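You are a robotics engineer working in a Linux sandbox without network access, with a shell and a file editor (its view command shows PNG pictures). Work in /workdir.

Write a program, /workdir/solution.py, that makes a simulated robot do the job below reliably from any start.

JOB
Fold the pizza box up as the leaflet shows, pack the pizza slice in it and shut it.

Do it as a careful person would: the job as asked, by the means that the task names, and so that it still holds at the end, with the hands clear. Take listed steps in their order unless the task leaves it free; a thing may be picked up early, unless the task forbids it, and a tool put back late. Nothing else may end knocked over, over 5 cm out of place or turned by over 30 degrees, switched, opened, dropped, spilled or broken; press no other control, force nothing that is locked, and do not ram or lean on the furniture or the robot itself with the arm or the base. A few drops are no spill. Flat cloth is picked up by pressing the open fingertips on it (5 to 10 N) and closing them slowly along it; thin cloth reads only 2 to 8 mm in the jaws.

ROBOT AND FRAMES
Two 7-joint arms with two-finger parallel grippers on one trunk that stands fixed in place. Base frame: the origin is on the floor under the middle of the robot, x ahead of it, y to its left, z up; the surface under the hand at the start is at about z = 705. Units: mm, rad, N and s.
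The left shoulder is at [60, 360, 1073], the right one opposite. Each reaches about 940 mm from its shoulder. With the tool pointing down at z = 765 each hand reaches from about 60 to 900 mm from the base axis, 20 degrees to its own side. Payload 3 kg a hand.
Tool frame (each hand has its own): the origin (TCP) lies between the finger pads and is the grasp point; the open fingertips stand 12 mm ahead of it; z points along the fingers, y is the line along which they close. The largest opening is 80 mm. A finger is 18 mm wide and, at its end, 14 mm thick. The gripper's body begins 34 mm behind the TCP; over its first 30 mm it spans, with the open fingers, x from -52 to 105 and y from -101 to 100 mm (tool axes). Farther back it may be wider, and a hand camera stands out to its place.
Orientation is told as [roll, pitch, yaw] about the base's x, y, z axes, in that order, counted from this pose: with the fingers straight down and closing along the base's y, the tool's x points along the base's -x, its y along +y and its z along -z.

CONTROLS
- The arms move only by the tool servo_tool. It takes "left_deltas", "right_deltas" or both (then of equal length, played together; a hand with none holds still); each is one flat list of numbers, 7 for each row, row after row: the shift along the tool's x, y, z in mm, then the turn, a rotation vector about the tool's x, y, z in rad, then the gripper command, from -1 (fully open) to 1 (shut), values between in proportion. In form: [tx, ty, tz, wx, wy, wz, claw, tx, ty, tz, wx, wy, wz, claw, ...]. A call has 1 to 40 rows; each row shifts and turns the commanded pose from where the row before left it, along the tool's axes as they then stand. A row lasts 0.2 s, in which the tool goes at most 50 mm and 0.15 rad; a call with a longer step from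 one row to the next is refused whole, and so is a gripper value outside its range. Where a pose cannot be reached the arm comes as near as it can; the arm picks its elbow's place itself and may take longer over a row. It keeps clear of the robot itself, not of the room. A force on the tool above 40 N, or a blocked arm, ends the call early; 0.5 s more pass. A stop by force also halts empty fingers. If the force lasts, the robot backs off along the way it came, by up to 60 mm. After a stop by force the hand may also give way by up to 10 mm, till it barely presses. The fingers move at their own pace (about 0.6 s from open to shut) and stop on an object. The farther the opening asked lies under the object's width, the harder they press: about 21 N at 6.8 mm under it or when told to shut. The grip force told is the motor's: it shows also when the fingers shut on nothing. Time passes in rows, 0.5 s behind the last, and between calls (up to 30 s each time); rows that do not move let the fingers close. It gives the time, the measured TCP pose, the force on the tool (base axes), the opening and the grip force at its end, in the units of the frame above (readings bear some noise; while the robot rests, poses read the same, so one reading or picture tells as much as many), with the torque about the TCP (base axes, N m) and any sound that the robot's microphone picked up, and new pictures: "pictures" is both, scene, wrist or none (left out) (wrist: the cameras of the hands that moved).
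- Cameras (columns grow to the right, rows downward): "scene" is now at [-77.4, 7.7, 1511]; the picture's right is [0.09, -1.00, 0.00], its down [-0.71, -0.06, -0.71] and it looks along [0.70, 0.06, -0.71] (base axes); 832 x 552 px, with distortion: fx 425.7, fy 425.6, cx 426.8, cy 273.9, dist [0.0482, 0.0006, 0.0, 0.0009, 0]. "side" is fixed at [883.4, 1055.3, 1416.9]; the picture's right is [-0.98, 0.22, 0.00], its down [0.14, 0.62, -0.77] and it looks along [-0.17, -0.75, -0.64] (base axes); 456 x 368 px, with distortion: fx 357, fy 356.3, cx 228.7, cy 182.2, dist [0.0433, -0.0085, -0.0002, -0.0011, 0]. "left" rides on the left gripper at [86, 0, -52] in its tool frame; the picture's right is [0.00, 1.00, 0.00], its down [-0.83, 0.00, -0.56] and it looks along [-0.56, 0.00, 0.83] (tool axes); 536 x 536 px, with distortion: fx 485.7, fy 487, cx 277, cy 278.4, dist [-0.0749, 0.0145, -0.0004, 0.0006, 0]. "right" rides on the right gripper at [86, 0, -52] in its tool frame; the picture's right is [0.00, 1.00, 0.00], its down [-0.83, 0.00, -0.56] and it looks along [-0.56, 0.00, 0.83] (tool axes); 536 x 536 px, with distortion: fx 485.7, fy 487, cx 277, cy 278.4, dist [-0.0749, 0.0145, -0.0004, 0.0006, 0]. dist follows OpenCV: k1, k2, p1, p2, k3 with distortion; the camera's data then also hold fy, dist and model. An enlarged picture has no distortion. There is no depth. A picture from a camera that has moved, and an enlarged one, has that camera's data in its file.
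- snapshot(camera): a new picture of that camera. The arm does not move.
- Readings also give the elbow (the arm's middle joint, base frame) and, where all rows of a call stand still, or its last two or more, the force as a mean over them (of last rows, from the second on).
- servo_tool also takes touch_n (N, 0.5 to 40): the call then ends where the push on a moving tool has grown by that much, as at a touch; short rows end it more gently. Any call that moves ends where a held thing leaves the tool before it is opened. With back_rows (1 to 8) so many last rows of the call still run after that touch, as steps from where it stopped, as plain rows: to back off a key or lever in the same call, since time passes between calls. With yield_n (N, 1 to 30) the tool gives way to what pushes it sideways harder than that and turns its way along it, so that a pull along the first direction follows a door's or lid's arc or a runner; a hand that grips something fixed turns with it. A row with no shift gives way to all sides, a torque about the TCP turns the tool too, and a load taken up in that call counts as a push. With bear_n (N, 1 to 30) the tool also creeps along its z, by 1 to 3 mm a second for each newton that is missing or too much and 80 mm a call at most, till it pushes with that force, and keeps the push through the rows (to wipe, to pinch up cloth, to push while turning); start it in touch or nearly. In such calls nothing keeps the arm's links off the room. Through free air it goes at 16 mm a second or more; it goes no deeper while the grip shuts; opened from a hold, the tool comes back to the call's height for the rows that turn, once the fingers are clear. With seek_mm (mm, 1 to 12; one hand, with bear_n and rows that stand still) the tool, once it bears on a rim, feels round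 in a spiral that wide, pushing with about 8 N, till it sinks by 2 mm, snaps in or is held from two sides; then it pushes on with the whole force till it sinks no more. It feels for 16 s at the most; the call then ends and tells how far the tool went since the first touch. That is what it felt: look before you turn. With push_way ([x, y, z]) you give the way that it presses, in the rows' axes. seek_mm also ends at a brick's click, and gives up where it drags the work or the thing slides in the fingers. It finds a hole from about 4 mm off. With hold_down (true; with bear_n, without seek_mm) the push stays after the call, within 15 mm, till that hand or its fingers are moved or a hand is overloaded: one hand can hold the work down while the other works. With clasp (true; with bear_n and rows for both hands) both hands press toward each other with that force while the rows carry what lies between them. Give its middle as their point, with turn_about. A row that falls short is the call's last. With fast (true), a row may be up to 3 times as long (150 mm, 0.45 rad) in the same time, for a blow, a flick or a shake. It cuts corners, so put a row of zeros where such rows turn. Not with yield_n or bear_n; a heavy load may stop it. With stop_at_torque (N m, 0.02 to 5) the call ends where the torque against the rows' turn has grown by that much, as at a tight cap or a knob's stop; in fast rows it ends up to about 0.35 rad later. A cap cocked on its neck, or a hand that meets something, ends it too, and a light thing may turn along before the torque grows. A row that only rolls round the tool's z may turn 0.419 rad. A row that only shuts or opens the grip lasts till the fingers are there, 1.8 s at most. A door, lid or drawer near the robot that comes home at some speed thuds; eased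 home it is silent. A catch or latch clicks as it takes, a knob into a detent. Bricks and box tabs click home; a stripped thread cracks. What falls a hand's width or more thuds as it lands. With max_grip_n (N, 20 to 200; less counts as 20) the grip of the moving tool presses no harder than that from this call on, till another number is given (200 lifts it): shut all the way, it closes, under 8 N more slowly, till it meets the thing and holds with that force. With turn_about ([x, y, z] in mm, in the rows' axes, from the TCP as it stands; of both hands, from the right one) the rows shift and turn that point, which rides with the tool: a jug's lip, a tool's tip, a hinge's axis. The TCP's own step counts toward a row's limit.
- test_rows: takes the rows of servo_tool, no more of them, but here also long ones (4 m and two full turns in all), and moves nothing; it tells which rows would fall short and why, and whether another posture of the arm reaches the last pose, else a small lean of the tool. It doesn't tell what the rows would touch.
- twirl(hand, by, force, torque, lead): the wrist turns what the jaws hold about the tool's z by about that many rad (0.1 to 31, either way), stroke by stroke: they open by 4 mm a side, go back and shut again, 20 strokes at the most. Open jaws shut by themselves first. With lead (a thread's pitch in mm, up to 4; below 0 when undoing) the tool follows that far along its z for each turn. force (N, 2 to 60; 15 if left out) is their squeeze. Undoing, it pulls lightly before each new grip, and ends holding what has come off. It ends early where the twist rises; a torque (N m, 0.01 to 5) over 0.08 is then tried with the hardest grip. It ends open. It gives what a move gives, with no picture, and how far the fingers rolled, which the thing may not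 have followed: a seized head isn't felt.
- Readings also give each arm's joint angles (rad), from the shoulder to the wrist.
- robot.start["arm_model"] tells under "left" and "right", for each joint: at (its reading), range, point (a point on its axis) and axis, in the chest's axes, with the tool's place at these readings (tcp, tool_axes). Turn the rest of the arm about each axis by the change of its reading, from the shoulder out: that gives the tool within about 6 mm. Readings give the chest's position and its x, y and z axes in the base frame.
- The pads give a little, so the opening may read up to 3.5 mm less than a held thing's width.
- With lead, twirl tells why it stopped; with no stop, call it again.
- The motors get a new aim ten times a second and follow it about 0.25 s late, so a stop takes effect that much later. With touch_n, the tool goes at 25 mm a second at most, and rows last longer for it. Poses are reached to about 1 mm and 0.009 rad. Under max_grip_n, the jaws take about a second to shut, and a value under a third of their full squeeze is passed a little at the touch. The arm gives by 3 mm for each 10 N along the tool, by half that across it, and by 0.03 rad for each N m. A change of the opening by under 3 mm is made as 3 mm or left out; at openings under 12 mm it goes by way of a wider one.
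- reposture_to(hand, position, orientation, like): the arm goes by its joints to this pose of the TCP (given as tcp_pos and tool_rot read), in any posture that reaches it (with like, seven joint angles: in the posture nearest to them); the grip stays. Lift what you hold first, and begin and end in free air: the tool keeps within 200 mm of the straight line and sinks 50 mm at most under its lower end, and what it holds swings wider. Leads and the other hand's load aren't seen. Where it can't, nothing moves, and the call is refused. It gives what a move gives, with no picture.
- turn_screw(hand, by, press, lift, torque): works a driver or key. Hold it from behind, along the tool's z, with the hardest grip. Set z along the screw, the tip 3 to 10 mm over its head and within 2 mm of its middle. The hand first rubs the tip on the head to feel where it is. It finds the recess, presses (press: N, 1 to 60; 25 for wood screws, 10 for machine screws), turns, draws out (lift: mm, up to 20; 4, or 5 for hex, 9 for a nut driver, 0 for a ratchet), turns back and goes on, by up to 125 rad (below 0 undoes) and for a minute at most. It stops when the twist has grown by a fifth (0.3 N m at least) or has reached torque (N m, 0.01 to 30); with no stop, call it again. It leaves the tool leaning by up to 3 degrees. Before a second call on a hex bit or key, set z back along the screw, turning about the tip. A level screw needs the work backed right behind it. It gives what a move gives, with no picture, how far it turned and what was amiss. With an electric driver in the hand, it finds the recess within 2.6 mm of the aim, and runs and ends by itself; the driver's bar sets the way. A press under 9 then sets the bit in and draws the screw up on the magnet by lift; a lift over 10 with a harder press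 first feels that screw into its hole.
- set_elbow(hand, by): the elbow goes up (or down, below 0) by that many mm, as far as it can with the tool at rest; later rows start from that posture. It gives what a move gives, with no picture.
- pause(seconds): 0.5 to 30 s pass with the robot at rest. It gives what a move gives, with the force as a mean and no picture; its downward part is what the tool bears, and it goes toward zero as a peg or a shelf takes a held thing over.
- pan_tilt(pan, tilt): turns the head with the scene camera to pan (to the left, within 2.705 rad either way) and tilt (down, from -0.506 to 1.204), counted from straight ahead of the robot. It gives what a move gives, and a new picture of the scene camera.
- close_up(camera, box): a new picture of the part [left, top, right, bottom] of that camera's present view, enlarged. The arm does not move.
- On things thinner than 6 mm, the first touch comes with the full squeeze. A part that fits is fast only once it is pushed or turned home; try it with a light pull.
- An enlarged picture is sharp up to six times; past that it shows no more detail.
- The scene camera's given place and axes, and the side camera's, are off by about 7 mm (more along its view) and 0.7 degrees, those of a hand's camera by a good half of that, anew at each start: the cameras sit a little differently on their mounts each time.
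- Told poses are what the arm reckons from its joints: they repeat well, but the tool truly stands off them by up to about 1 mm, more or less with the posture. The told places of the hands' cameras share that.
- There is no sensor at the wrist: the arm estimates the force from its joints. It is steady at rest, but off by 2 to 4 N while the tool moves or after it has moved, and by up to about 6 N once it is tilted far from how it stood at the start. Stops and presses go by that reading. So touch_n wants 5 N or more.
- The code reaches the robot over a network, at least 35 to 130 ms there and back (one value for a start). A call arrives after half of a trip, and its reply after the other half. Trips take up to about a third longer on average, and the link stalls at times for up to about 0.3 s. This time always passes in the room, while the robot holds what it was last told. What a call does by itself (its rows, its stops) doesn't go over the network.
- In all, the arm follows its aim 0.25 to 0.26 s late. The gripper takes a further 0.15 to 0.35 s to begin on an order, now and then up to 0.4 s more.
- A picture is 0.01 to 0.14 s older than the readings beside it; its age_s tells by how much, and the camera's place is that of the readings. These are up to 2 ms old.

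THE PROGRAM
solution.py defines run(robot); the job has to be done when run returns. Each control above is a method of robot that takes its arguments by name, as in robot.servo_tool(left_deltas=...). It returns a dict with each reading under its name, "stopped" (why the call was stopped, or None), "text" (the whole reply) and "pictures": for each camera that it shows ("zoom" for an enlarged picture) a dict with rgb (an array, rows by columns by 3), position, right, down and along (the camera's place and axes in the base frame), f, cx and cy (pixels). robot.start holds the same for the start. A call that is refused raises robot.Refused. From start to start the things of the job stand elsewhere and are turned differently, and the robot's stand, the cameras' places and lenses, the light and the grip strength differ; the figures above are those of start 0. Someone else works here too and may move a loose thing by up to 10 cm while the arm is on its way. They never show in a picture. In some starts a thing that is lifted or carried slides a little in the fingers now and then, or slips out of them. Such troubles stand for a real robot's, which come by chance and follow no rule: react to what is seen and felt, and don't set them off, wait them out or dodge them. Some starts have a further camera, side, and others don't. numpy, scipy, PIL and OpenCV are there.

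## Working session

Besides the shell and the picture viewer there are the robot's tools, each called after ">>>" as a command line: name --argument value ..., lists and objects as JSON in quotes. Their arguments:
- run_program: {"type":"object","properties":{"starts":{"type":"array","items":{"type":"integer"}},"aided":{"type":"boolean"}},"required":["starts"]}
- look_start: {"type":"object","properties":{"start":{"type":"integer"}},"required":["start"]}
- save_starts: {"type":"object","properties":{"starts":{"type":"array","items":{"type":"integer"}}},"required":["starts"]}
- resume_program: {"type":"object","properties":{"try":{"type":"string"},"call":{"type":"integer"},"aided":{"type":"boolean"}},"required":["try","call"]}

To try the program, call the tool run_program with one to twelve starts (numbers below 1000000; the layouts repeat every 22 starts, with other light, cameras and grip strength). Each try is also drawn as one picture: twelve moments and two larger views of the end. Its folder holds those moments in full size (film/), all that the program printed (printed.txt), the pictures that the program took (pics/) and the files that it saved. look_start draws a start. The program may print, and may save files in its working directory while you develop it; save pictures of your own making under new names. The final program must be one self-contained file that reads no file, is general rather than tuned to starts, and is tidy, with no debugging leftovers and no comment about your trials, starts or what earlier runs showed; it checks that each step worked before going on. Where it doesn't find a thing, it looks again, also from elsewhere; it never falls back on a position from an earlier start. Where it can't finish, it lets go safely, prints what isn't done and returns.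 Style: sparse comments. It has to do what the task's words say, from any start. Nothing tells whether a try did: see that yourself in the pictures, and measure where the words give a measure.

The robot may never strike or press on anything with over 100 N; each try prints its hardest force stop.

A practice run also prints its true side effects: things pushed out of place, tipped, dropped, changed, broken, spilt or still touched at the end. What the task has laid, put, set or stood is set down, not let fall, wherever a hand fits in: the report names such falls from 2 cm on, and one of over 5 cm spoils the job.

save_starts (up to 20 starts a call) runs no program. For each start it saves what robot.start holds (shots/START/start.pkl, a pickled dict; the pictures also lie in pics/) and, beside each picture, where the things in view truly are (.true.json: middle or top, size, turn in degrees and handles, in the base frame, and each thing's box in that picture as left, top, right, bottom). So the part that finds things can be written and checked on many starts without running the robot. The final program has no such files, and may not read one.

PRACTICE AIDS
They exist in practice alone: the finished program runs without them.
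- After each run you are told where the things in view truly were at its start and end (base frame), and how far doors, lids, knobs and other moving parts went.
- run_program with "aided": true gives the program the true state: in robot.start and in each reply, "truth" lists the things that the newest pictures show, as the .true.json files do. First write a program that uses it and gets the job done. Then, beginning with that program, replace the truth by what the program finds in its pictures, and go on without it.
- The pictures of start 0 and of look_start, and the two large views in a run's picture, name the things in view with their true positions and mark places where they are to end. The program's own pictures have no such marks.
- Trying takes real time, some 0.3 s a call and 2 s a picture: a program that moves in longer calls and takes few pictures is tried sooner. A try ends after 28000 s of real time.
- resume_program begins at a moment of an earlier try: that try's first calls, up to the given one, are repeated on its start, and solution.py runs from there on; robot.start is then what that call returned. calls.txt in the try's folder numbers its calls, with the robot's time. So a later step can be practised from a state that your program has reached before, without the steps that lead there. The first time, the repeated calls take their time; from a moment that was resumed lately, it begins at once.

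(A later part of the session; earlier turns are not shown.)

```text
truly, at the end (base frame, mm): pizza box middle [584.0, 80.0, 706.0], turned 5.0 degrees; pizza box inside top [584.0, 82.0, 708.0], turned 5.0 degrees; pizza box wall top middle [591.0, 9.0, 766.0], turned to 86.3 degrees (shut 90.0, open 0.0); pizza box front wall middle [591.0, 6.0, 736.0], turned to 89.5 degrees (shut 90.0, open 0.0); pizza box inner wall middle [590.0, 13.0, 737.0], turned to 92.9 degrees (shut 90.0, open 0.0); pizza box lid flap middle [590.0, 17.0, 737.0], turned to 86.2 degrees (shut 90.0, open 0.0); pizza box left front ear middle [544.0, 5.0, 736.0], turned to 89.6 degrees (shut 90.0, open 0.0); pizza plate middle [674.0, -165.0, 714.0], turned -97.0 degrees; pizza box lid middle [584.0, 87.0, 763.0], turned to 93.7 degrees (shut 90.0, open 0.0); pizza box left lid wing middle [513.0, 78.0, 741.0], turned to 92.1 degrees (shut 90.0, open 0.0); pizza box right lid wing middle [654.0, 90.0, 741.0], turned to 94.9 degrees (shut 90.0, open 0.0); pizza box left side middle [508.0, 73.0, 736.0], turned to 89.6 degrees (shut 90.0, open 0.0); pizza box right side middle [661.0, 87.0, 736.0], turned to 89.6 degrees (shut 90.0, open 0.0); pizza box left back ear middle [531.0, 146.0, 736.0], turned to 89.5 degrees (shut 90.0, open 0.0); pizza box back wall middle [577.0, 155.0, 736.0], turned to 88.0 degrees (shut 90.0, open 0.0)
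truly, parts that move: pizza box left lid wing turns from 90 (shut) to 0 (open) degrees: 0 at the start, 0 to 159.1 on the way, 92.1 at the end; pizza box inner wall turns from 90 (shut) to 0 (open) degrees: -0 at the start, -0 to 127.5 on the way, 92.9 at the end; pizza box wall top turns from 90 (shut) to 0 (open) degrees: -0 at the start, -0.2 to 89 on the way, 86.3 at the end; pizza box lid turns from 90 (shut) to 0 (open) degrees: 0 at the start, -0.7 to 93.7 on the way, 93.7 at the end; pizza box left back ear turns from 90 (shut) to 0 (open) degrees: 0 at the start, -28.3 to 147.8 on the way, 89.5 at the end; pizza box lid flap turns from 90 (shut) to 0 (open) degrees: 0 at the start, 0 to 115.6 on the way, 86.2 at the end; pizza box front wall turns from 90 (shut) to 0 (open) degrees: -0 at the start, -1.8 to 90.5 on the way, 89.5 at the end; pizza box back wall turns from 90 (shut) to 0 (open) degrees: -0 at the start, -3.4 to 90.4 on the way, 88 at the end
[0] edge 430 plate [ 672. -167.] [674.0, -165.0, 714.0] [1]  (-5.3,8.9,-0.1 q0.9)  (-7.1,9.4,-0.5 q0.8) cal -0.9,0.7,0.0 at [552. 173.  -1.] W(-0.6,0.9,0.1) [2] near=34/36 (-1.2,1.1,0.4 q1.0)  (-0.9,1.0,0.1 q1.0) [3] far=34/35 (-0.0,0.7,-0.4 q0.9)  (-0.9,0.8,0.1 q0.9) [4] [5] [6] [7] [8]  (-1.3,-0.5,0.3 q1.0) top=34/35 (-2.1,-1.1,0.3 q1.0)  (-1.7,-1.0,0.1 q0.9) [9] [10]  (-0.5,0.5,0.2 q1.0) W(-0.5,0.6,0.3)  (-0.1,0.9,0.2 q1.0)  (0.2,2.9,0.1 q1.0) W(0.1,2.4,0.3) [11] near_wing=34/35 (-0.1,2.7,0.1 q1.0) near_wing=96/95 (-0.2,2.9,0.1 q0.9) [12] far_wing=34/37 (-0.5,2.4,0.1 q1.0) far_wing=96/96 (-0.2,2.8,0.2 q0.9) [13] flap=34/36 (-2.4,2.0,-0.2 q1.0) flap=69/67 (-1.6,2.8,0.2 q1.0) [14] W(-0.3,1.4,0.3) back=17/17 (-1.7,1.4,-0.1 q0.9) back=36/34 (-1.4,2.2,0.2 q0.9) [15]  (-1.0,-1.1,0.4 q1.0) W(-0.2,0.8,0.3)  (-0.9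,-1.1,0.4 q1.0) [16] W(-0.3,1.0,0.3) lid=88/94 (-0.6,2.4,0.7 q0.9) The box is folded, packed and shut.

start 156: the program ran to its end; ended at 926 s after 399 calls; force stops 0; side effects: none; picture: runs/063_start156/film.png
truly, at the start (base frame, mm): pizza box middle [626.0, 179.0, 706.0], turned 21.0 degrees; pizza slice middle [673.0, -182.0, 726.0], turned -92.0 degrees; pizza box inside top [625.0, 180.0, 708.0], turned 21.0 degrees; pizza plate middle [677.0, -182.0, 714.0], turned -92.0 degrees; pizza box left back ear middle [491.0, 235.0, 706.0], turned to 0.0 degrees (shut 90.0, open 0.0); pizza box back wall middle [589.0, 276.0, 706.0], turned to -0.0 degrees (shut 90.0, open 0.0); pizza box left lid wing middle [465.0, 338.0, 706.0], turned to 0.0 degrees (shut 90.0, open 0.0); pizza box lid middle [554.0, 368.0, 706.0], turned to 0.0 degrees (shut 90.0, open 0.0); pizza box inner wall middle [686.0, 21.0, 706.0], turned to -0.0 degrees (shut 90.0, open 0.0); pizza box left side middle [526.0, 141.0, 706.0], turned to -0.0 degrees (shut 90.0, open 0.0); coffee mill crank middle [790.0, -537.0, 903.0], turned to 0.0 degrees (shut 0.0, open 360.0); coffee mill middle [790.0, -470.0, 788.0], turned -90.0 degrees; coffee mill drawer middle [768.0, -470.0, 737.0], slid to 0.0 (shut 0.0, open 75.0); pizza box right back ear middle [689.0, 310.0, 706.0], turned to 0.0 degrees (shut 90.0, open 0.0); pizza box wall top middle [674.0, 51.0, 706.0], turned to -0.0 degrees (shut 90.0, open 0.0); pizza box left front ear middle [562.0, 48.0, 706.0], turned to -0.0 degrees (shut 90.0, open 0.0)
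truly, at the end (base frame, mm): pizza box middle [586.0, 79.0, 706.0], turned 4.0 degrees; pizza box inside top [585.0, 81.0, 708.0], turned 4.0 degrees; pizza box wall top middle [591.0, 8.0, 765.0], turned to 91.9 degrees (shut 90.0, open 0.0); pizza box front wall middle [591.0, 5.0, 736.0], turned to 89.5 degrees (shut 90.0, open 0.0); pizza box inner wall middle [590.0, 12.0, 736.0], turned to 87.4 degrees (shut 90.0, open 0.0); pizza box left front ear middle [543.0, 5.0, 736.0], turned to 89.6 degrees (shut 90.0, open 0.0); pizza box lid flap middle [590.0, 16.0, 735.0], turned to 85.6 degrees (shut 90.0, open 0.0); pizza plate middle [677.0, -182.0, 714.0], turned -92.0 degrees; pizza box lid middle [585.0, 86.0, 763.0], turned to 94.2 degrees (shut 90.0, open 0.0); pizza box left lid wing middle [514.0, 78.0, 740.0], turned to 92.7 degrees (shut 90.0, open 0.0); pizza box right lid wing middle [655.0, 88.0, 741.0], turned to 94.7 degrees (shut 90.0, open 0.0); pizza box left side middle [509.0, 73.0, 736.0], turned to 89.7 degrees (shut 90.0, open 0.0); pizza box right side middle [662.0, 84.0, 736.0], turned to 89.7 degrees (shut 90.0, open 0.0); pizza box left back ear middle [533.0, 146.0, 736.0], turned to 89.5 degrees (shut 90.0, open 0.0); pizza box back wall middle [580.0, 154.0, 736.0], turned to 88.0 degrees (shut 90.0, open 0.0)
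truly, parts that move: pizza box left back ear turns from 90 (shut) to 0 (open) degrees: 0 at the start, -27.5 to 148.4 on the way, 89.5 at the end; pizza box back wall turns from 90 (shut) to 0 (open) degrees: -0 at the start, -4.4 to 90.4 on the way, 88 at the end; pizza box left lid wing turns from 90 (shut) to 0 (open) degrees: 0 at the start, 0 to 158.8 on the way, 92.7 at the end; pizza box lid turns from 90 (shut) to 0 (open) degrees: 0 at the start, -0.9 to 94.3 on the way, 94.2 at the end; pizza box inner wall turns from 90 (shut) to 0 (open) degrees: -0 at the start, -2.5 to 108.5 on the way, 87.4 at the end; pizza box left side turns from 90 (shut) to 0 (open) degrees: -0 at the start, -0 to 147.8 on the way, 89.7 at the end; coffee mill crank turns from 0 (shut) to 360 (open) degrees: 0 at the start, 0 to 0 on the way, 0 at the end; coffee mill drawer slides from 0 (shut) to 75 (open) mm: 0 at the start, 0 to 0 on the way, 0 at the end
[0] edge 427 plate [ 668. -178.] [677.0, -182.0, 714.0] [1]  (-5.4,4.5,-0.3 q0.6)  (-5.9,6.7,-0.8 q0.6) cal -0.8,0.2,-0.4 at [556. 172.   2.] W(-0.9,0.4,-0.5) [2] near=34/35 (-1.5,0.7,-0.1 q1.0)  (-0.9,0.2,-0.4 q1.0) [3] far=34/35 (-0.8,0.3,-0.4 q1.0)  (-0.8,0.4,-0.3 q0.9) [4] [5] [6] [7] [8]  (-1.8,0.1,-0.2 q1.0) top=34/32 (-2.3,-0.8,-0.2 q1.0)  (-2.0,-1.1,-0.4 q0.9) [9] [10]  (-0.7,0.3,-0.2 q1.0) W(-0.6,0.3,-0.2)  (-0.5,0.1,-0.3 q1.0)  (-1.8,2.5,-0.3 q1.0) W(-1.8,1.8,-0.5) [11] near_wing=34/35 (-1.6,2.0,-0.3 q1.0) near_wing=96/94 (-1.4,2.2,-0.4 q1.0) [12] far_wing=34/35 (-1.1,2.0,-0.4 q1.0) far_wing=96/95 (-1.6,2.5,-0.3 q0.9) [13] flap=34/36 (-4.0,1.7,-0.8 q1.0) flap=69/68 (-2.7,3.0,-0.5 q1.0) [14] W(-0.4,1.0,-0.3) back=17/17 (-1.9,1.1,-0.4 q1.0) back=36/34 (-2.2,0.6,-0.2 q0.9) [15]  (-2.4,-0.1,-0.0 q1.0) W(-0.4,0.8,0.0)  (-2.5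,0.0,0.1 q1.0) [16] W(-0.4,1.1,0.0)   the box is not to be seen
lid=92/94 (0.1,0.1,-1.5 q0.4) [16] W(-1.8,2.7,0.2) lid=86/94 (-2.1,3.0,0.4 q0.5) The box is folded, packed and shut.

start 158: the program ran to its end; ended at 881 s after 372 calls; force stops 0; side effects: none; picture: runs/063_start158/film.png
truly, at the start (base frame, mm): pizza box middle [615.0, 35.0, 706.0], turned -19.0 degrees; pizza slice middle [605.0, -288.0, 726.0], turned -69.0 degrees; pizza box inside top [615.0, 36.0, 708.0], turned -19.0 degrees; pizza box left side middle [514.0, 69.0, 706.0], turned to -0.0 degrees (shut 90.0, open 0.0); pizza box left back ear middle [547.0, 164.0, 706.0], turned to 0.0 degrees (shut 90.0, open 0.0); pizza box back wall middle [648.0, 133.0, 706.0], turned to -0.0 degrees (shut 90.0, open 0.0); pizza box left front ear middle [482.0, -26.0, 706.0], turned to -0.0 degrees (shut 90.0, open 0.0); pizza box left lid wing middle [592.0, 260.0, 706.0], turned to 0.0 degrees (shut 90.0, open 0.0); pizza box front wall middle [581.0, -63.0, 706.0], turned to -0.0 degrees (shut 90.0, open 0.0); pizza plate middle [610.0, -286.0, 714.0], turned -69.0 degrees; pizza box lid middle [680.0, 226.0, 706.0], turned to 0.0 degrees (shut 90.0, open 0.0); pizza box wall top middle [571.0, -95.0, 706.0], turned to -0.0 degrees (shut 90.0, open 0.0); pizza box right side middle [715.0, 1.0, 706.0], turned to -0.0 degrees (shut 90.0, open 0.0); pizza box right back ear middle [747.0, 96.0, 706.0], turned to 0.0 degrees (shut 90.0, open 0.0); pizza box inner wall middle [560.0, -125.0, 706.0], turned to -0.0 degrees (shut 90.0, open 0.0); pizza box right front ear middle [683.0, -94.0, 706.0], turned to -0.0 degrees (shut 90.0, open 0.0)
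truly, at the end (base frame, mm): pizza box middle [571.0, 80.0, 706.0], turned 5.0 degrees; pizza box inside top [571.0, 82.0, 708.0], turned 5.0 degrees; pizza box wall top middle [577.0, 9.0, 765.0], turned to 94.8 degrees (shut 90.0, open 0.0); pizza box front wall middle [577.0, 6.0, 736.0], turned to 89.6 degrees (shut 90.0, open 0.0); pizza box inner wall middle [577.0, 13.0, 736.0], turned to 84.5 degrees (shut 90.0, open 0.0); pizza box lid flap middle [576.0, 18.0, 737.0], turned to 86.4 degrees (shut 90.0, open 0.0); pizza box right front ear middle [624.0, 14.0, 736.0], turned to 89.6 degrees (shut 90.0, open 0.0); pizza box left front ear middle [530.0, 5.0, 736.0], turned to 89.6 degrees (shut 90.0, open 0.0); pizza box back wall middle [565.0, 155.0, 736.0], turned to 87.9 degrees (shut 90.0, open 0.0); pizza box left back ear middle [518.0, 147.0, 736.0], turned to 89.5 degrees (shut 90.0, open 0.0); pizza box right back ear middle [612.0, 155.0, 736.0], turned to 89.5 degrees (shut 90.0, open 0.0); pizza box lid middle [570.0, 87.0, 764.0], turned to 93.4 degrees (shut 90.0, open 0.0); pizza box right lid wing middle [641.0, 90.0, 742.0], turned to 94.8 degrees (shut 90.0, open 0.0); pizza box left lid wing middle [500.0, 78.0, 741.0], turned to 92.6 degrees (shut 90.0, open 0.0); pizza plate middle [610.0, -286.0, 714.0], turned -69.0 degrees; pizza box right side middle [647.0, 87.0, 736.0], turned to 89.8 degrees (shut 90.0, open 0.0)
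truly, parts that move: pizza box left side turns from 90 (shut) to 0 (open) degrees: -0 at the start, -0 to 149.1 on the way, 89.9 at the end; pizza box left back ear turns from 90 (shut) to 0 (open) degrees: 0 at the start, -30.4 to 148.6 on the way, 89.5 at the end; pizza box back wall turns from 90 (shut) to 0 (open) degrees: -0 at the start, -3.3 to 90.4 on the way, 87.9 at the end; pizza box left front ear turns from 90 (shut) to 0 (open) degrees: -0 at the start, -30 to 144.6 on the way, 89.6 at the end; pizza box left lid wing turns from 90 (shut) to 0 (open) degrees: 0 at the start, 0 to 158.7 on the way, 92.6 at the end; pizza box front wall turns from 90 (shut) to 0 (open) degrees: -0 at the start, -3.9 to 90.5 on the way, 89.6 at the end; pizza box lid turns from 90 (shut) to 0 (open) degrees: 0 at the start, -0.7 to 93.4 on the way, 93.4 at the end; pizza box wall top turns from 90 (shut) to 0 (open) degrees: -0 at the start, -0.2 to 125 on the way, 94.8 at the end
[0] edge 384 plate [ 607. -284.] [610.0, -286.0, 714.0] [1]  (-2.9,-1.0,-0.0 q1.0)  (-2.6,-0.4,0.2 q1.0) cal -0.2,1.1,-0.1 at [533. 184.  -1.] W(-0.5,1.3,-0.1) [2] near=34/32 (-1.0,1.9,0.1 q1.0)  (-0.5,1.4,-0.1 q0.9) [3] far=34/35 (-0.2,1.3,-0.6 q0.9)  (-1.6,2.0,-0.2 q0.9) [4] [5] [6] [7] [8]  (-0.9,-0.5,0.1 q1.0) top=34/32 (-1.3,-1.2,-0.0 q1.0)  (-1.7,-0.9,-0.2 q0.9) [9] [10]  (-0.2,1.8,-0.1 q1.0) W(-0.3,1.8,-0.1)  (-0.1,1.2,-0.1 q1.0)  (-0.5,3.3,-0.1 q1.0) W(-1.0,2.8,-0.3) [11] near_wing=34/33 (-1.0,3.0,-0.2 q1.0) near_wing=96/94 (-1.3,2.9,-0.3 q1.0) [12] far_wing=34/36 (-1.5,2.8,-0.2 q1.0) far_wing=96/95 (-1.2,3.0,-0.2 q0.9) [13] flap=34/37 (-4.0,1.5,-0.7 q1.0) flap=69/68 (-2.0,3.1,-0.2 q1.0) [14] W(-0.4,2.5,-0.1) back=17/17 (-1.7,2.0,-0.1 q0.9) back=36/34 (-1.8,1.4,-0.0 q0.9) [15]  (-1.0,-0.6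,-0.2 q1.0) W(0.5,1.7,0.6)  (-1.5,-1.0,-0.2 q1.0) [16] W(-0.2,2.6,0.4) lid=88/93 (-0.2,2.9,0.2 q0.7) The box is folded, packed and shut.

start 165: the program ran to its end; ended at 846 s after 356 calls; force stops 0; side effects: none; picture: runs/063_start165/film.png
truly, at the start (base frame, mm): pizza box middle [656.0, 188.0, 706.0], turned -5.0 degrees; pizza slice middle [664.0, -178.0, 726.0], turned -74.0 degrees; pizza box inside top [656.0, 189.0, 708.0], turned -5.0 degrees; pizza box back wall middle [665.0, 291.0, 706.0], turned to -0.0 degrees (shut 90.0, open 0.0); pizza box left back ear middle [559.0, 297.0, 706.0], turned to 0.0 degrees (shut 90.0, open 0.0); pizza box lid middle [674.0, 389.0, 706.0], turned to 0.0 degrees (shut 90.0, open 0.0); pizza box left side middle [550.0, 197.0, 706.0], turned to -0.0 degrees (shut 90.0, open 0.0); pizza box left lid wing middle [580.0, 401.0, 706.0], turned to 0.0 degrees (shut 90.0, open 0.0); pizza box right back ear middle [770.0, 278.0, 706.0], turned to 0.0 degrees (shut 90.0, open 0.0); pizza plate middle [669.0, -177.0, 714.0], turned -74.0 degrees; pizza box right side middle [762.0, 178.0, 706.0], turned to -0.0 degrees (shut 90.0, open 0.0); pizza box right lid wing middle [768.0, 384.0, 706.0], turned to 0.0 degrees (shut 90.0, open 0.0); pizza box front wall middle [647.0, 84.0, 706.0], turned to -0.0 degrees (shut 90.0, open 0.0); pizza box left front ear middle [541.0, 97.0, 706.0], turned to -0.0 degrees (shut 90.0, open 0.0); pizza box lid flap middle [682.0, 482.0, 706.0], turned to 0.0 degrees (shut 90.0, open 0.0); pizza box wall top middle [644.0, 52.0, 706.0], turned to -0.0 degrees (shut 90.0, open 0.0)
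truly, at the end (base frame, mm): pizza box middle [583.0, 75.0, 706.0], turned 5.0 degrees; pizza box inside top [583.0, 77.0, 708.0], turned 5.0 degrees; pizza box wall top middle [589.0, 4.0, 765.0], turned to 91.1 degrees (shut 90.0, open 0.0); pizza box front wall middle [589.0, 1.0, 736.0], turned to 89.5 degrees (shut 90.0, open 0.0); pizza box lid flap middle [588.0, 13.0, 739.0], turned to 87.0 degrees (shut 90.0, open 0.0); pizza box inner wall middle [589.0, 8.0, 736.0], turned to 88.2 degrees (shut 90.0, open 0.0); pizza box left front ear middle [542.0, 0.0, 736.0], turned to 89.6 degrees (shut 90.0, open 0.0); pizza plate middle [669.0, -177.0, 714.0], turned -74.0 degrees; pizza box lid middle [582.0, 82.0, 765.0], turned to 92.9 degrees (shut 90.0, open 0.0); pizza box right lid wing middle [652.0, 85.0, 742.0], turned to 94.9 degrees (shut 90.0, open 0.0); pizza box left lid wing middle [511.0, 73.0, 742.0], turned to 92.3 degrees (shut 90.0, open 0.0); pizza box right side middle [659.0, 82.0, 736.0], turned to 89.6 degrees (shut 90.0, open 0.0); pizza box left side middle [506.0, 68.0, 736.0], turned to 90.0 degrees (shut 90.0, open 0.0); pizza box back wall middle [576.0, 150.0, 736.0], turned to 87.9 degrees (shut 90.0, open 0.0); pizza box left back ear middle [529.0, 141.0, 736.0], turned to 89.5 degrees (shut 90.0, open 0.0)
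truly, parts that move: pizza box back wall turns from 90 (shut) to 0 (open) degrees: -0 at the start, -1.2 to 90.4 on the way, 87.9 at the end; pizza box left back ear turns from 90 (shut) to 0 (open) degrees: 0 at the start, -37.3 to 147.6 on the way, 89.5 at the end; pizza box lid turns from 90 (shut) to 0 (open) degrees: 0 at the start, -2.3 to 92.9 on the way, 92.9 at the end; pizza box left side turns from 90 (shut) to 0 (open) degrees: -0 at the start, -0.1 to 150.8 on the way, 90 at the end; pizza box left lid wing turns from 90 (shut) to 0 (open) degrees: 0 at the start, 0 to 160 on the way, 92.3 at the end; pizza box right back ear turns from 90 (shut) to 0 (open) degrees: 0 at the start, -27.8 to 147.9 on the way, 89.4 at the end; pizza box right side turns from 90 (shut) to 0 (open) degrees: -0 at the start, -0 to 148.4 on the way, 89.6 at the end; pizza box right lid wing turns from 90 (shut) to 0 (open) degrees: 0 at the start, 0 to 159.8 on the way, 94.9 at the end
[0] edge 428 plate [ 667. -174.] [669.0, -177.0, 714.0] [1]  (0.2,-3.4,-0.0 q1.0)  (-0.1,-3.5,-0.0 q1.0) cal 0.3,0.6,0.0 at [546. 186.  -0.] W(0.3,0.2,-0.0) [2] near=34/35 (-0.0,0.3,0.1 q1.0)  (0.5,0.4,-0.1 q0.9) [3] far=34/34 (0.3,0.2,-0.1 q0.9)  (0.2,0.1,-0.2 q0.9) [4] [5] [6] [7] [8]  (-1.1,1.2,0.2 q1.0) top=34/32 (-1.3,0.1,-0.1 q1.0)  (-1.5,0.8,-0.1 q0.9) [9] [10]  (0.6,0.4,0.1 q1.0) W(0.5,0.6,0.1)  (0.6,0.0,0.1 q1.0)  (0.7,1.6,0.1 q1.0) W(0.5,1.5,0.0) [11] near_wing=34/34 (0.3,1.6,-0.1 q1.0) near_wing=96/95 (0.5,1.8,-0.0 q0.9) [12] far_wing=34/35 (0.4,1.5,0.1 q1.0) far_wing=96/95 (0.4,1.6,0.1 q0.9) [13] flap=34/38 (-2.8,0.9,-0.7 q1.0) flap=69/68 (-1.5,1.6,-0.2 q1.0) [14] W(0.7,1.6,0.1) back=17/18 (-0.7,1.5,0.2 q0.8) back=36/34 (-1.1,1.2,0.0 q0.9) [15]  (-0.7,0.6,0.1 q1.0) W(1.0,0.1,0.5)  (-0.8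,0.3,0.1 q1.0) [16] W(0.8,-0.2,0.3) lid=86/93 (-0.2,1.9,0.8 q0.4) The box is folded, packed and shut.

start 168: the program ran to its end; ended at 845 s after 360 calls; force stops 0; side effects: none; picture: runs/063_start168/film.png
truly, at the start (base frame, mm): pizza box middle [577.0, 104.0, 706.0], turned 28.0 degrees; pizza slice middle [599.0, -220.0, 726.0], turned -93.0 degrees; pizza box inside top [577.0, 105.0, 708.0], turned 28.0 degrees; pizza box back wall middle [529.0, 196.0, 706.0], turned to -0.0 degrees (shut 90.0, open 0.0); pizza box right back ear middle [625.0, 242.0, 706.0], turned to 0.0 degrees (shut 90.0, open 0.0); pizza box lid middle [484.0, 283.0, 706.0], turned to 0.0 degrees (shut 90.0, open 0.0); pizza box left back ear middle [437.0, 143.0, 706.0], turned to 0.0 degrees (shut 90.0, open 0.0); pizza box right lid wing middle [565.0, 330.0, 706.0], turned to 0.0 degrees (shut 90.0, open 0.0); pizza box right side middle [672.0, 153.0, 706.0], turned to -0.0 degrees (shut 90.0, open 0.0); pizza box left lid wing middle [399.0, 242.0, 706.0], turned to 0.0 degrees (shut 90.0, open 0.0); pizza plate middle [604.0, -220.0, 714.0], turned -93.0 degrees; pizza box left side middle [483.0, 55.0, 706.0], turned to -0.0 degrees (shut 90.0, open 0.0); pizza box lid flap middle [440.0, 366.0, 706.0], turned to -0.0 degrees (shut 90.0, open 0.0); pizza box front wall middle [626.0, 12.0, 706.0], turned to -0.0 degrees (shut 90.0, open 0.0); pizza box right front ear middle [718.0, 64.0, 706.0], turned to -0.0 degrees (shut 90.0, open 0.0); pizza box left front ear middle [530.0, -34.0, 706.0], turned to -0.0 degrees (shut 90.0, open 0.0)
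truly, at the end (base frame, mm): pizza box middle [569.0, 79.0, 706.0], turned 5.0 degrees; pizza slice middle [569.0, 82.0, 724.0], turned -84.0 degrees; pizza box inside top [569.0, 81.0, 708.0], turned 5.0 degrees; pizza box wall top middle [575.0, 9.0, 766.0], turned to 85.8 degrees (shut 90.0, open 0.0); pizza box front wall middle [575.0, 5.0, 736.0], turned to 89.5 degrees (shut 90.0, open 0.0); pizza box inner wall middle [575.0, 12.0, 737.0], turned to 93.5 degrees (shut 90.0, open 0.0); pizza box lid flap middle [574.0, 17.0, 739.0], turned to 86.9 degrees (shut 90.0, open 0.0); pizza box left front ear middle [528.0, 5.0, 736.0], turned to 89.6 degrees (shut 90.0, open 0.0); pizza box right front ear middle [622.0, 13.0, 736.0], turned to 89.6 degrees (shut 90.0, open 0.0); pizza box back wall middle [563.0, 154.0, 736.0], turned to 87.9 degrees (shut 90.0, open 0.0); pizza plate middle [604.0, -220.0, 714.0], turned -93.0 degrees; pizza box right back ear middle [610.0, 154.0, 736.0], turned to 89.5 degrees (shut 90.0, open 0.0); pizza box left back ear middle [516.0, 146.0, 736.0], turned to 89.5 degrees (shut 90.0, open 0.0); pizza box lid middle [568.0, 86.0, 764.0], turned to 93.0 degrees (shut 90.0, open 0.0); pizza box left lid wing middle [498.0, 77.0, 742.0], turned to 92.5 degrees (shut 90.0, open 0.0); pizza box right lid wing middle [638.0, 89.0, 742.0], turned to 95.4 degrees (shut 90.0, open 0.0)
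truly, parts that move: pizza box back wall turns from 90 (shut) to 0 (open) degrees: -0 at the start, -1.2 to 90.4 on the way, 87.9 at the end; pizza box right back ear turns from 90 (shut) to 0 (open) degrees: 0 at the start, -27.8 to 147.9 on the way, 89.5 at the end; pizza box lid turns from 90 (shut) to 0 (open) degrees: 0 at the start, -0.8 to 93 on the way, 93 at the end; pizza box left back ear turns from 90 (shut) to 0 (open) degrees: 0 at the start, -25.9 to 147.5 on the way, 89.5 at the end; pizza box right lid wing turns from 90 (shut) to 0 (open) degrees: 0 at the start, 0 to 160.8 on the way, 95.4 at the end; pizza box right side turns from 90 (shut) to 0 (open) degrees: -0 at the start, -0 to 148 on the way, 89.5 at the end; pizza box left lid wing turns from 90 (shut) to 0 (open) degrees: 0 at the start, 0 to 160 on the way, 92.5 at the end; pizza box left side turns from 90 (shut) to 0 (open) degrees: -0 at the start, -0 to 147.3 on the way, 89.5 at the end
[0] edge 381 plate [ 606. -220.] [604.0, -220.0, 714.0] [1]  (5.5,1.3,0.0 q1.0)  (4.6,0.8,-0.2 q1.0) cal 0.5,1.0,-0.1 at [516. 183.   1.] W(0.1,0.9,-0.1) [2] near=34/34 (-0.3,0.6,0.1 q1.0)  (0.0,0.8,-0.2 q1.0) [3] far=34/35 (0.3,1.2,-0.5 q1.0)  (0.1,0.9,-0.2 q0.9) [4] [5] [6] [7] [8]  (-1.0,1.1,0.1 q1.0) top=34/35 (-1.0,0.5,-0.1 q1.0)  (-1.9,0.2,-0.1 q0.9) [9] [10]  (0.0,0.7,-0.1 q1.0) W(0.1,1.2,-0.2)  (0.6,0.8,-0.1 q1.0)  (-0.2,2.3,-0.1 q1.0) W(-0.1,1.9,-0.1) [11] near_wing=34/35 (-0.4,2.2,-0.2 q1.0) near_wing=96/95 (-0.9,2.1,-0.3 q1.0) [12] far_wing=34/36 (-0.2,2.3,-0.1 q0.9) far_wing=96/96 (-0.3,2.2,-0.1 q0.9) [13] flap=34/37 (-2.2,0.9,-0.5 q1.0) flap=69/67 (-0.8,1.6,-0.1 q1.0) [14] W(0.2,2.4,0.2) back=17/17 (-0.9,1.5,0.1 q0.9) back=34/34 (-1.3,1.3,-0.2 q0.8) [15]  (-1.6,-0.1,0.1 q1.0) W(-0.3,0.6,-0.1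)  (-1.8,-0.2,0.1 q1.0) [16] W(-0.1,2.2,0.4) lid=92/93 (0.4,2.5,0.3 q0.9) The box is folded, packed and shut.

start 169: the program ran to its end; ended at 868 s after 367 calls; force stops 0; side effects: none; picture: runs/063_start169/film.png
truly, at the start (base frame, mm): pizza box middle [619.0, 116.0, 706.0], turned -6.0 degrees; pizza slice middle [610.0, -229.0, 726.0], turned -107.0 degrees; pizza box inside top [619.0, 118.0, 708.0], turned -6.0 degrees; pizza plate middle [614.0, -231.0, 714.0], turned -107.0 degrees; pizza box inner wall middle [600.0, -52.0, 706.0], turned to -0.0 degrees (shut 90.0, open 0.0); pizza box wall top middle [604.0, -20.0, 706.0], turned to -0.0 degrees (shut 90.0, open 0.0); pizza box front wall middle [607.0, 13.0, 706.0], turned to -0.0 degrees (shut 90.0, open 0.0); pizza box left back ear middle [524.0, 227.0, 706.0], turned to 0.0 degrees (shut 90.0, open 0.0); pizza box back wall middle [630.0, 219.0, 706.0], turned to -0.0 degrees (shut 90.0, open 0.0); pizza box right front ear middle [713.0, 5.0, 706.0], turned to -0.0 degrees (shut 90.0, open 0.0); pizza box left front ear middle [502.0, 28.0, 706.0], turned to -0.0 degrees (shut 90.0, open 0.0); pizza box left lid wing middle [547.0, 331.0, 706.0], turned to 0.0 degrees (shut 90.0, open 0.0); pizza box lid middle [640.0, 317.0, 706.0], turned to 0.0 degrees (shut 90.0, open 0.0); pizza box left side middle [513.0, 128.0, 706.0], turned to -0.0 degrees (shut 90.0, open 0.0); pizza box right back ear middle [735.0, 204.0, 706.0], turned to 0.0 degrees (shut 90.0, open 0.0); pizza box right lid wing middle [734.0, 310.0, 706.0], turned to 0.0 degrees (shut 90.0, open 0.0)
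truly, at the end (base frame, mm): pizza box inside top [567.0, 80.0, 708.0], turned 6.0 degrees; pizza box wall top middle [575.0, 8.0, 766.0], turned to 86.0 degrees (shut 90.0, open 0.0); pizza box front wall middle [575.0, 5.0, 736.0], turned to 89.5 degrees (shut 90.0, open 0.0); pizza box inner wall middle [574.0, 12.0, 737.0], turned to 93.3 degrees (shut 90.0, open 0.0); pizza box lid flap middle [574.0, 16.0, 738.0], turned to 86.8 degrees (shut 90.0, open 0.0); pizza box back wall middle [558.0, 153.0, 736.0], turned to 87.9 degrees (shut 90.0, open 0.0); pizza box lid middle [566.0, 86.0, 764.0], turned to 93.0 degrees (shut 90.0, open 0.0); pizza plate middle [614.0, -231.0, 714.0], turned -107.0 degrees; pizza box left lid wing middle [496.0, 75.0, 742.0], turned to 92.3 degrees (shut 90.0, open 0.0); pizza box right lid wing middle [636.0, 90.0, 742.0], turned to 94.6 degrees (shut 90.0, open 0.0); pizza box left side middle [490.0, 70.0, 736.0], turned to 89.5 degrees (shut 90.0, open 0.0); pizza box right side middle [643.0, 87.0, 736.0], turned to 89.5 degrees (shut 90.0, open 0.0); pizza box leaflet middle [934.0, 415.0, 838.0], turned -82.0 degrees
truly, parts that move: pizza box inner wall turns from 90 (shut) to 0 (open) degrees: -0 at the start, -0 to 126.1 on the way, 93.3 at the end; pizza box wall top turns from 90 (shut) to 0 (open) degrees: -0 at the start, -0.2 to 89 on the way, 86 at the end; pizza box front wall turns from 90 (shut) to 0 (open) degrees: -0 at the start, -3.2 to 90.5 on the way, 89.5 at the end; pizza box left back ear turns from 90 (shut) to 0 (open) degrees: 0 at the start, -28 to 147.4 on the way, 89.5 at the end; pizza box back wall turns from 90 (shut) to 0 (open) degrees: -0 at the start, -4.1 to 90.4 on the way, 87.9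 at the end; pizza box right front ear turns from 90 (shut) to 0 (open) degrees: -0 at the start, -28.2 to 144.8 on the way, 89.6 at the end; pizza box left front ear turns from 90 (shut) to 0 (open) degrees: -0 at the start, -27.8 to 144.6 on the way, 89.6 at the end; pizza box left lid wing turns from 90 (shut) to 0 (open) degrees: 0 at the start, 0 to 159.3 on the way, 92.3 at the end
[0] edge 382 plate [ 612. -226.] [614.0, -231.0, 714.0] [1]  (0.6,0.0,-0.2 q1.0)  (0.8,-0.1,-0.1 q1.0) cal -0.2,0.4,0.3 at [527. 182.  -0.] W(-0.4,0.4,0.2) [2] near=34/34 (-0.4,0.7,0.5 q1.0)  (-0.4,1.0,0.1 q1.0) [3] far=34/34 (0.4,0.7,-0.2 q0.9)  (-0.4,1.2,0.2 q0.9) [4] [5] [6] [7] [8]  (-1.8,0.1,0.5 q1.0) top=34/35 (-1.7,-0.1,0.3 q1.0)  (-1.7,0.7,0.1 q0.9) [9] [10]  (-0.2,0.6,0.4 q1.0) W(-0.2,0.7,0.4)  (-0.3,0.4,0.3 q1.0)  (0.4,1.5,0.3 q1.0) W(0.7,1.7,0.3) [11] near_wing=34/35 (0.3,2.0,0.2 q1.0) near_wing=96/95 (0.5,1.9,0.2 q0.9) [12] far_wing=34/35 (0.9,2.1,0.3 q0.9) far_wing=96/95 (0.4,2.2,0.2 q0.9) [13] flap=34/36 (-3.4,1.8,-0.2 q1.0) flap=69/67 (-2.7,2.7,0.2 q1.0) [14] W(-0.8,2.0,0.3) back=17/17 (-3.0,2.2,0.0 q0.9) back=34/34 (-2.8,1.9,0.1 q0.8) [15]  (-1.1,-0.2,0.5 q1.0) W(-0.4,0.7,0.6)  (-0.9,-0.5,0.5 q1.0) [16] W(-0.4,1.3,0.7) lid=88/93 (-0.7,1.9,0.2 q0.8) The box is folded, packed and shut.

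start 170: the program ran to its end; ended at 847 s after 374 calls; force stops 0; side effects: none; picture: runs/063_start170/film.png
truly, at the start (base frame, mm): pizza box middle [679.0, 191.0, 706.0], turned -6.0 degrees; pizza slice middle [651.0, -137.0, 726.0], turned -85.0 degrees; pizza box inside top [679.0, 193.0, 708.0], turned -6.0 degrees; pizza plate middle [656.0, -136.0, 714.0], turned -85.0 degrees; pizza box inner wall middle [660.0, 23.0, 706.0], turned to -0.0 degrees (shut 90.0, open 0.0); pizza box left back ear middle [584.0, 302.0, 706.0], turned to 0.0 degrees (shut 90.0, open 0.0); pizza box wall top middle [664.0, 55.0, 706.0], turned to -0.0 degrees (shut 90.0, open 0.0); pizza box left front ear middle [563.0, 103.0, 706.0], turned to -0.0 degrees (shut 90.0, open 0.0); pizza box left side middle [573.0, 202.0, 706.0], turned to -0.0 degrees (shut 90.0, open 0.0); pizza box left lid wing middle [607.0, 406.0, 706.0], turned to 0.0 degrees (shut 90.0, open 0.0); pizza box front wall middle [667.0, 88.0, 706.0], turned to -0.0 degrees (shut 90.0, open 0.0); pizza box back wall middle [690.0, 294.0, 706.0], turned to -0.0 degrees (shut 90.0, open 0.0); pizza box lid middle [701.0, 392.0, 706.0], turned to 0.0 degrees (shut 90.0, open 0.0); pizza box right front ear middle [773.0, 80.0, 706.0], turned to -0.0 degrees (shut 90.0, open 0.0); coffee mill drawer middle [768.0, -420.0, 737.0], slid to 0.0 (shut 0.0, open 75.0); coffee mill crank middle [790.0, -487.0, 903.0], turned to 0.0 degrees (shut 0.0, open 360.0)
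truly, at the end (base frame, mm): pizza box middle [584.0, 93.0, 706.0], turned 4.0 degrees; pizza box inside top [583.0, 95.0, 708.0], turned 4.0 degrees; pizza box wall top middle [589.0, 23.0, 766.0], turned to 86.1 degrees (shut 90.0, open 0.0); pizza box front wall middle [589.0, 19.0, 736.0], turned to 89.5 degrees (shut 90.0, open 0.0); pizza box inner wall middle [588.0, 26.0, 737.0], turned to 93.2 degrees (shut 90.0, open 0.0); pizza box lid flap middle [588.0, 31.0, 736.0], turned to 85.9 degrees (shut 90.0, open 0.0); pizza plate middle [656.0, -136.0, 714.0], turned -85.0 degrees; pizza box back wall middle [578.0, 168.0, 736.0], turned to 88.0 degrees (shut 90.0, open 0.0); pizza box left back ear middle [531.0, 161.0, 736.0], turned to 89.5 degrees (shut 90.0, open 0.0); pizza box lid middle [583.0, 100.0, 763.0], turned to 94.0 degrees (shut 90.0, open 0.0); pizza box left lid wing middle [512.0, 93.0, 741.0], turned to 92.5 degrees (shut 90.0, open 0.0); pizza box right lid wing middle [653.0, 103.0, 741.0], turned to 95.0 degrees (shut 90.0, open 0.0); pizza box left side middle [507.0, 88.0, 736.0], turned to 89.6 degrees (shut 90.0, open 0.0); pizza box right side middle [660.0, 99.0, 736.0], turned to 89.6 degrees (shut 90.0, open 0.0); coffee mill middle [790.0, -420.0, 788.0], turned -90.0 degrees; coffee mill crank middle [790.0, -487.0, 903.0], turned to 0.0 degrees (shut 0.0, open 360.0)
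truly, parts that move: pizza box inner wall turns from 90 (shut) to 0 (open) degrees: -0 at the start, -0 to 125.2 on the way, 93.2 at the end; pizza box left back ear turns from 90 (shut) to 0 (open) degrees: 0 at the start, -31.2 to 148.1 on the way, 89.5 at the end; pizza box wall top turns from 90 (shut) to 0 (open) degrees: -0 at the start, -0.2 to 89.1 on the way, 86.1 at the end; pizza box left front ear turns from 90 (shut) to 0 (open) degrees: -0 at the start, -30.8 to 144.9 on the way, 89.6 at the end; pizza box left side turns from 90 (shut) to 0 (open) degrees: -0 at the start, -0.1 to 149.2 on the way, 89.6 at the end; pizza box left lid wing turns from 90 (shut) to 0 (open) degrees: 0 at the start, 0 to 160.3 on the way, 92.5 at the end; pizza box front wall turns from 90 (shut) to 0 (open) degrees: -0 at the start, -2 to 90.5 on the way, 89.5 at the end; pizza box back wall turns from 90 (shut) to 0 (open) degrees: -0 at the start, -1.9 to 90.4 on the way, 88 at the end
[0] edge 435 plate [ 657. -136.] [656.0, -136.0, 714.0] [1]  (-5.3,4.7,-0.5 q1.0)  (-5.2,5.7,-0.2 q1.0) cal 0.6,0.2,-0.1 at [549. 190.  -2.] W(-0.0,0.5,-0.3) [2] near=34/34 (-0.0,0.3,-0.0 q1.0)  (0.1,0.5,-0.3 q0.9) [3] far=34/33 (0.5,0.3,-0.5 q0.9)  (0.0,0.3,-0.4 q0.9) [4] [5] [6] [7] [8]  (-0.5,-0.8,-0.0 q1.0) top=34/35 (-0.9,-1.4,-0.2 q1.0)  (-0.9,-1.3,-0.3 q0.9) [9] [10]  (0.2,0.1,-0.4 q1.0) W(0.1,0.0,-0.4)  (0.1,0.2,-0.3 q1.0)  (-0.8,1.8,-0.4 q1.0) W(-0.8,1.7,-0.4) [11] near_wing=34/34 (-0.6,1.7,-0.2 q1.0) near_wing=96/96 (-0.1,1.8,-0.3 q1.0) [12] far_wing=34/36 (-0.8,1.9,-0.4 q1.0) far_wing=96/96 (-0.9,1.9,-0.3 q0.9) [13] flap=34/38 (-3.1,0.5,-0.9 q1.0) flap=69/67 (-1.8,1.3,-0.4 q1.0) [14] W(1.0,-0.5,0.0) back=17/19 (-1.1,-0.2,-0.0 q0.8) back=36/34 (-1.2,0.8,0.1 q0.9) [15]  (-0.9,-1.7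,0.2 q1.0) W(0.2,-0.1,-0.2)  (-1.3,-1.6,0.1 q1.0) [16] W(-0.3,-0.3,-0.6) lid=88/94 (-0.4,2.3,-0.5 q0.8) The box is folded, packed and shut.

start 172: the program ran to its end; ended at 906 s after 379 calls; force stops 0; side effects: none; picture: runs/063_start172/film.png
truly, at the start (base frame, mm): pizza box middle [705.0, 139.0, 706.0], turned 30.0 degrees; pizza slice middle [707.0, -225.0, 726.0], turned -79.0 degrees; pizza box inside top [704.0, 140.0, 708.0], turned 30.0 degrees; pizza box left lid wing middle [521.0, 271.0, 706.0], turned to 0.0 degrees (shut 90.0, open 0.0); pizza box lid flap middle [558.0, 396.0, 706.0], turned to 0.0 degrees (shut 90.0, open 0.0); pizza box lid middle [605.0, 315.0, 706.0], turned to 0.0 degrees (shut 90.0, open 0.0); pizza box left back ear middle [564.0, 173.0, 706.0], turned to 0.0 degrees (shut 90.0, open 0.0); pizza box back wall middle [654.0, 229.0, 706.0], turned to -0.0 degrees (shut 90.0, open 0.0); pizza box right lid wing middle [685.0, 364.0, 706.0], turned to 0.0 degrees (shut 90.0, open 0.0); pizza plate middle [712.0, -224.0, 714.0], turned -79.0 degrees; pizza box right back ear middle [748.0, 279.0, 706.0], turned to 0.0 degrees (shut 90.0, open 0.0); pizza box left side middle [613.0, 86.0, 706.0], turned to -0.0 degrees (shut 90.0, open 0.0); pizza box left front ear middle [663.0, -1.0, 706.0], turned to -0.0 degrees (shut 90.0, open 0.0)
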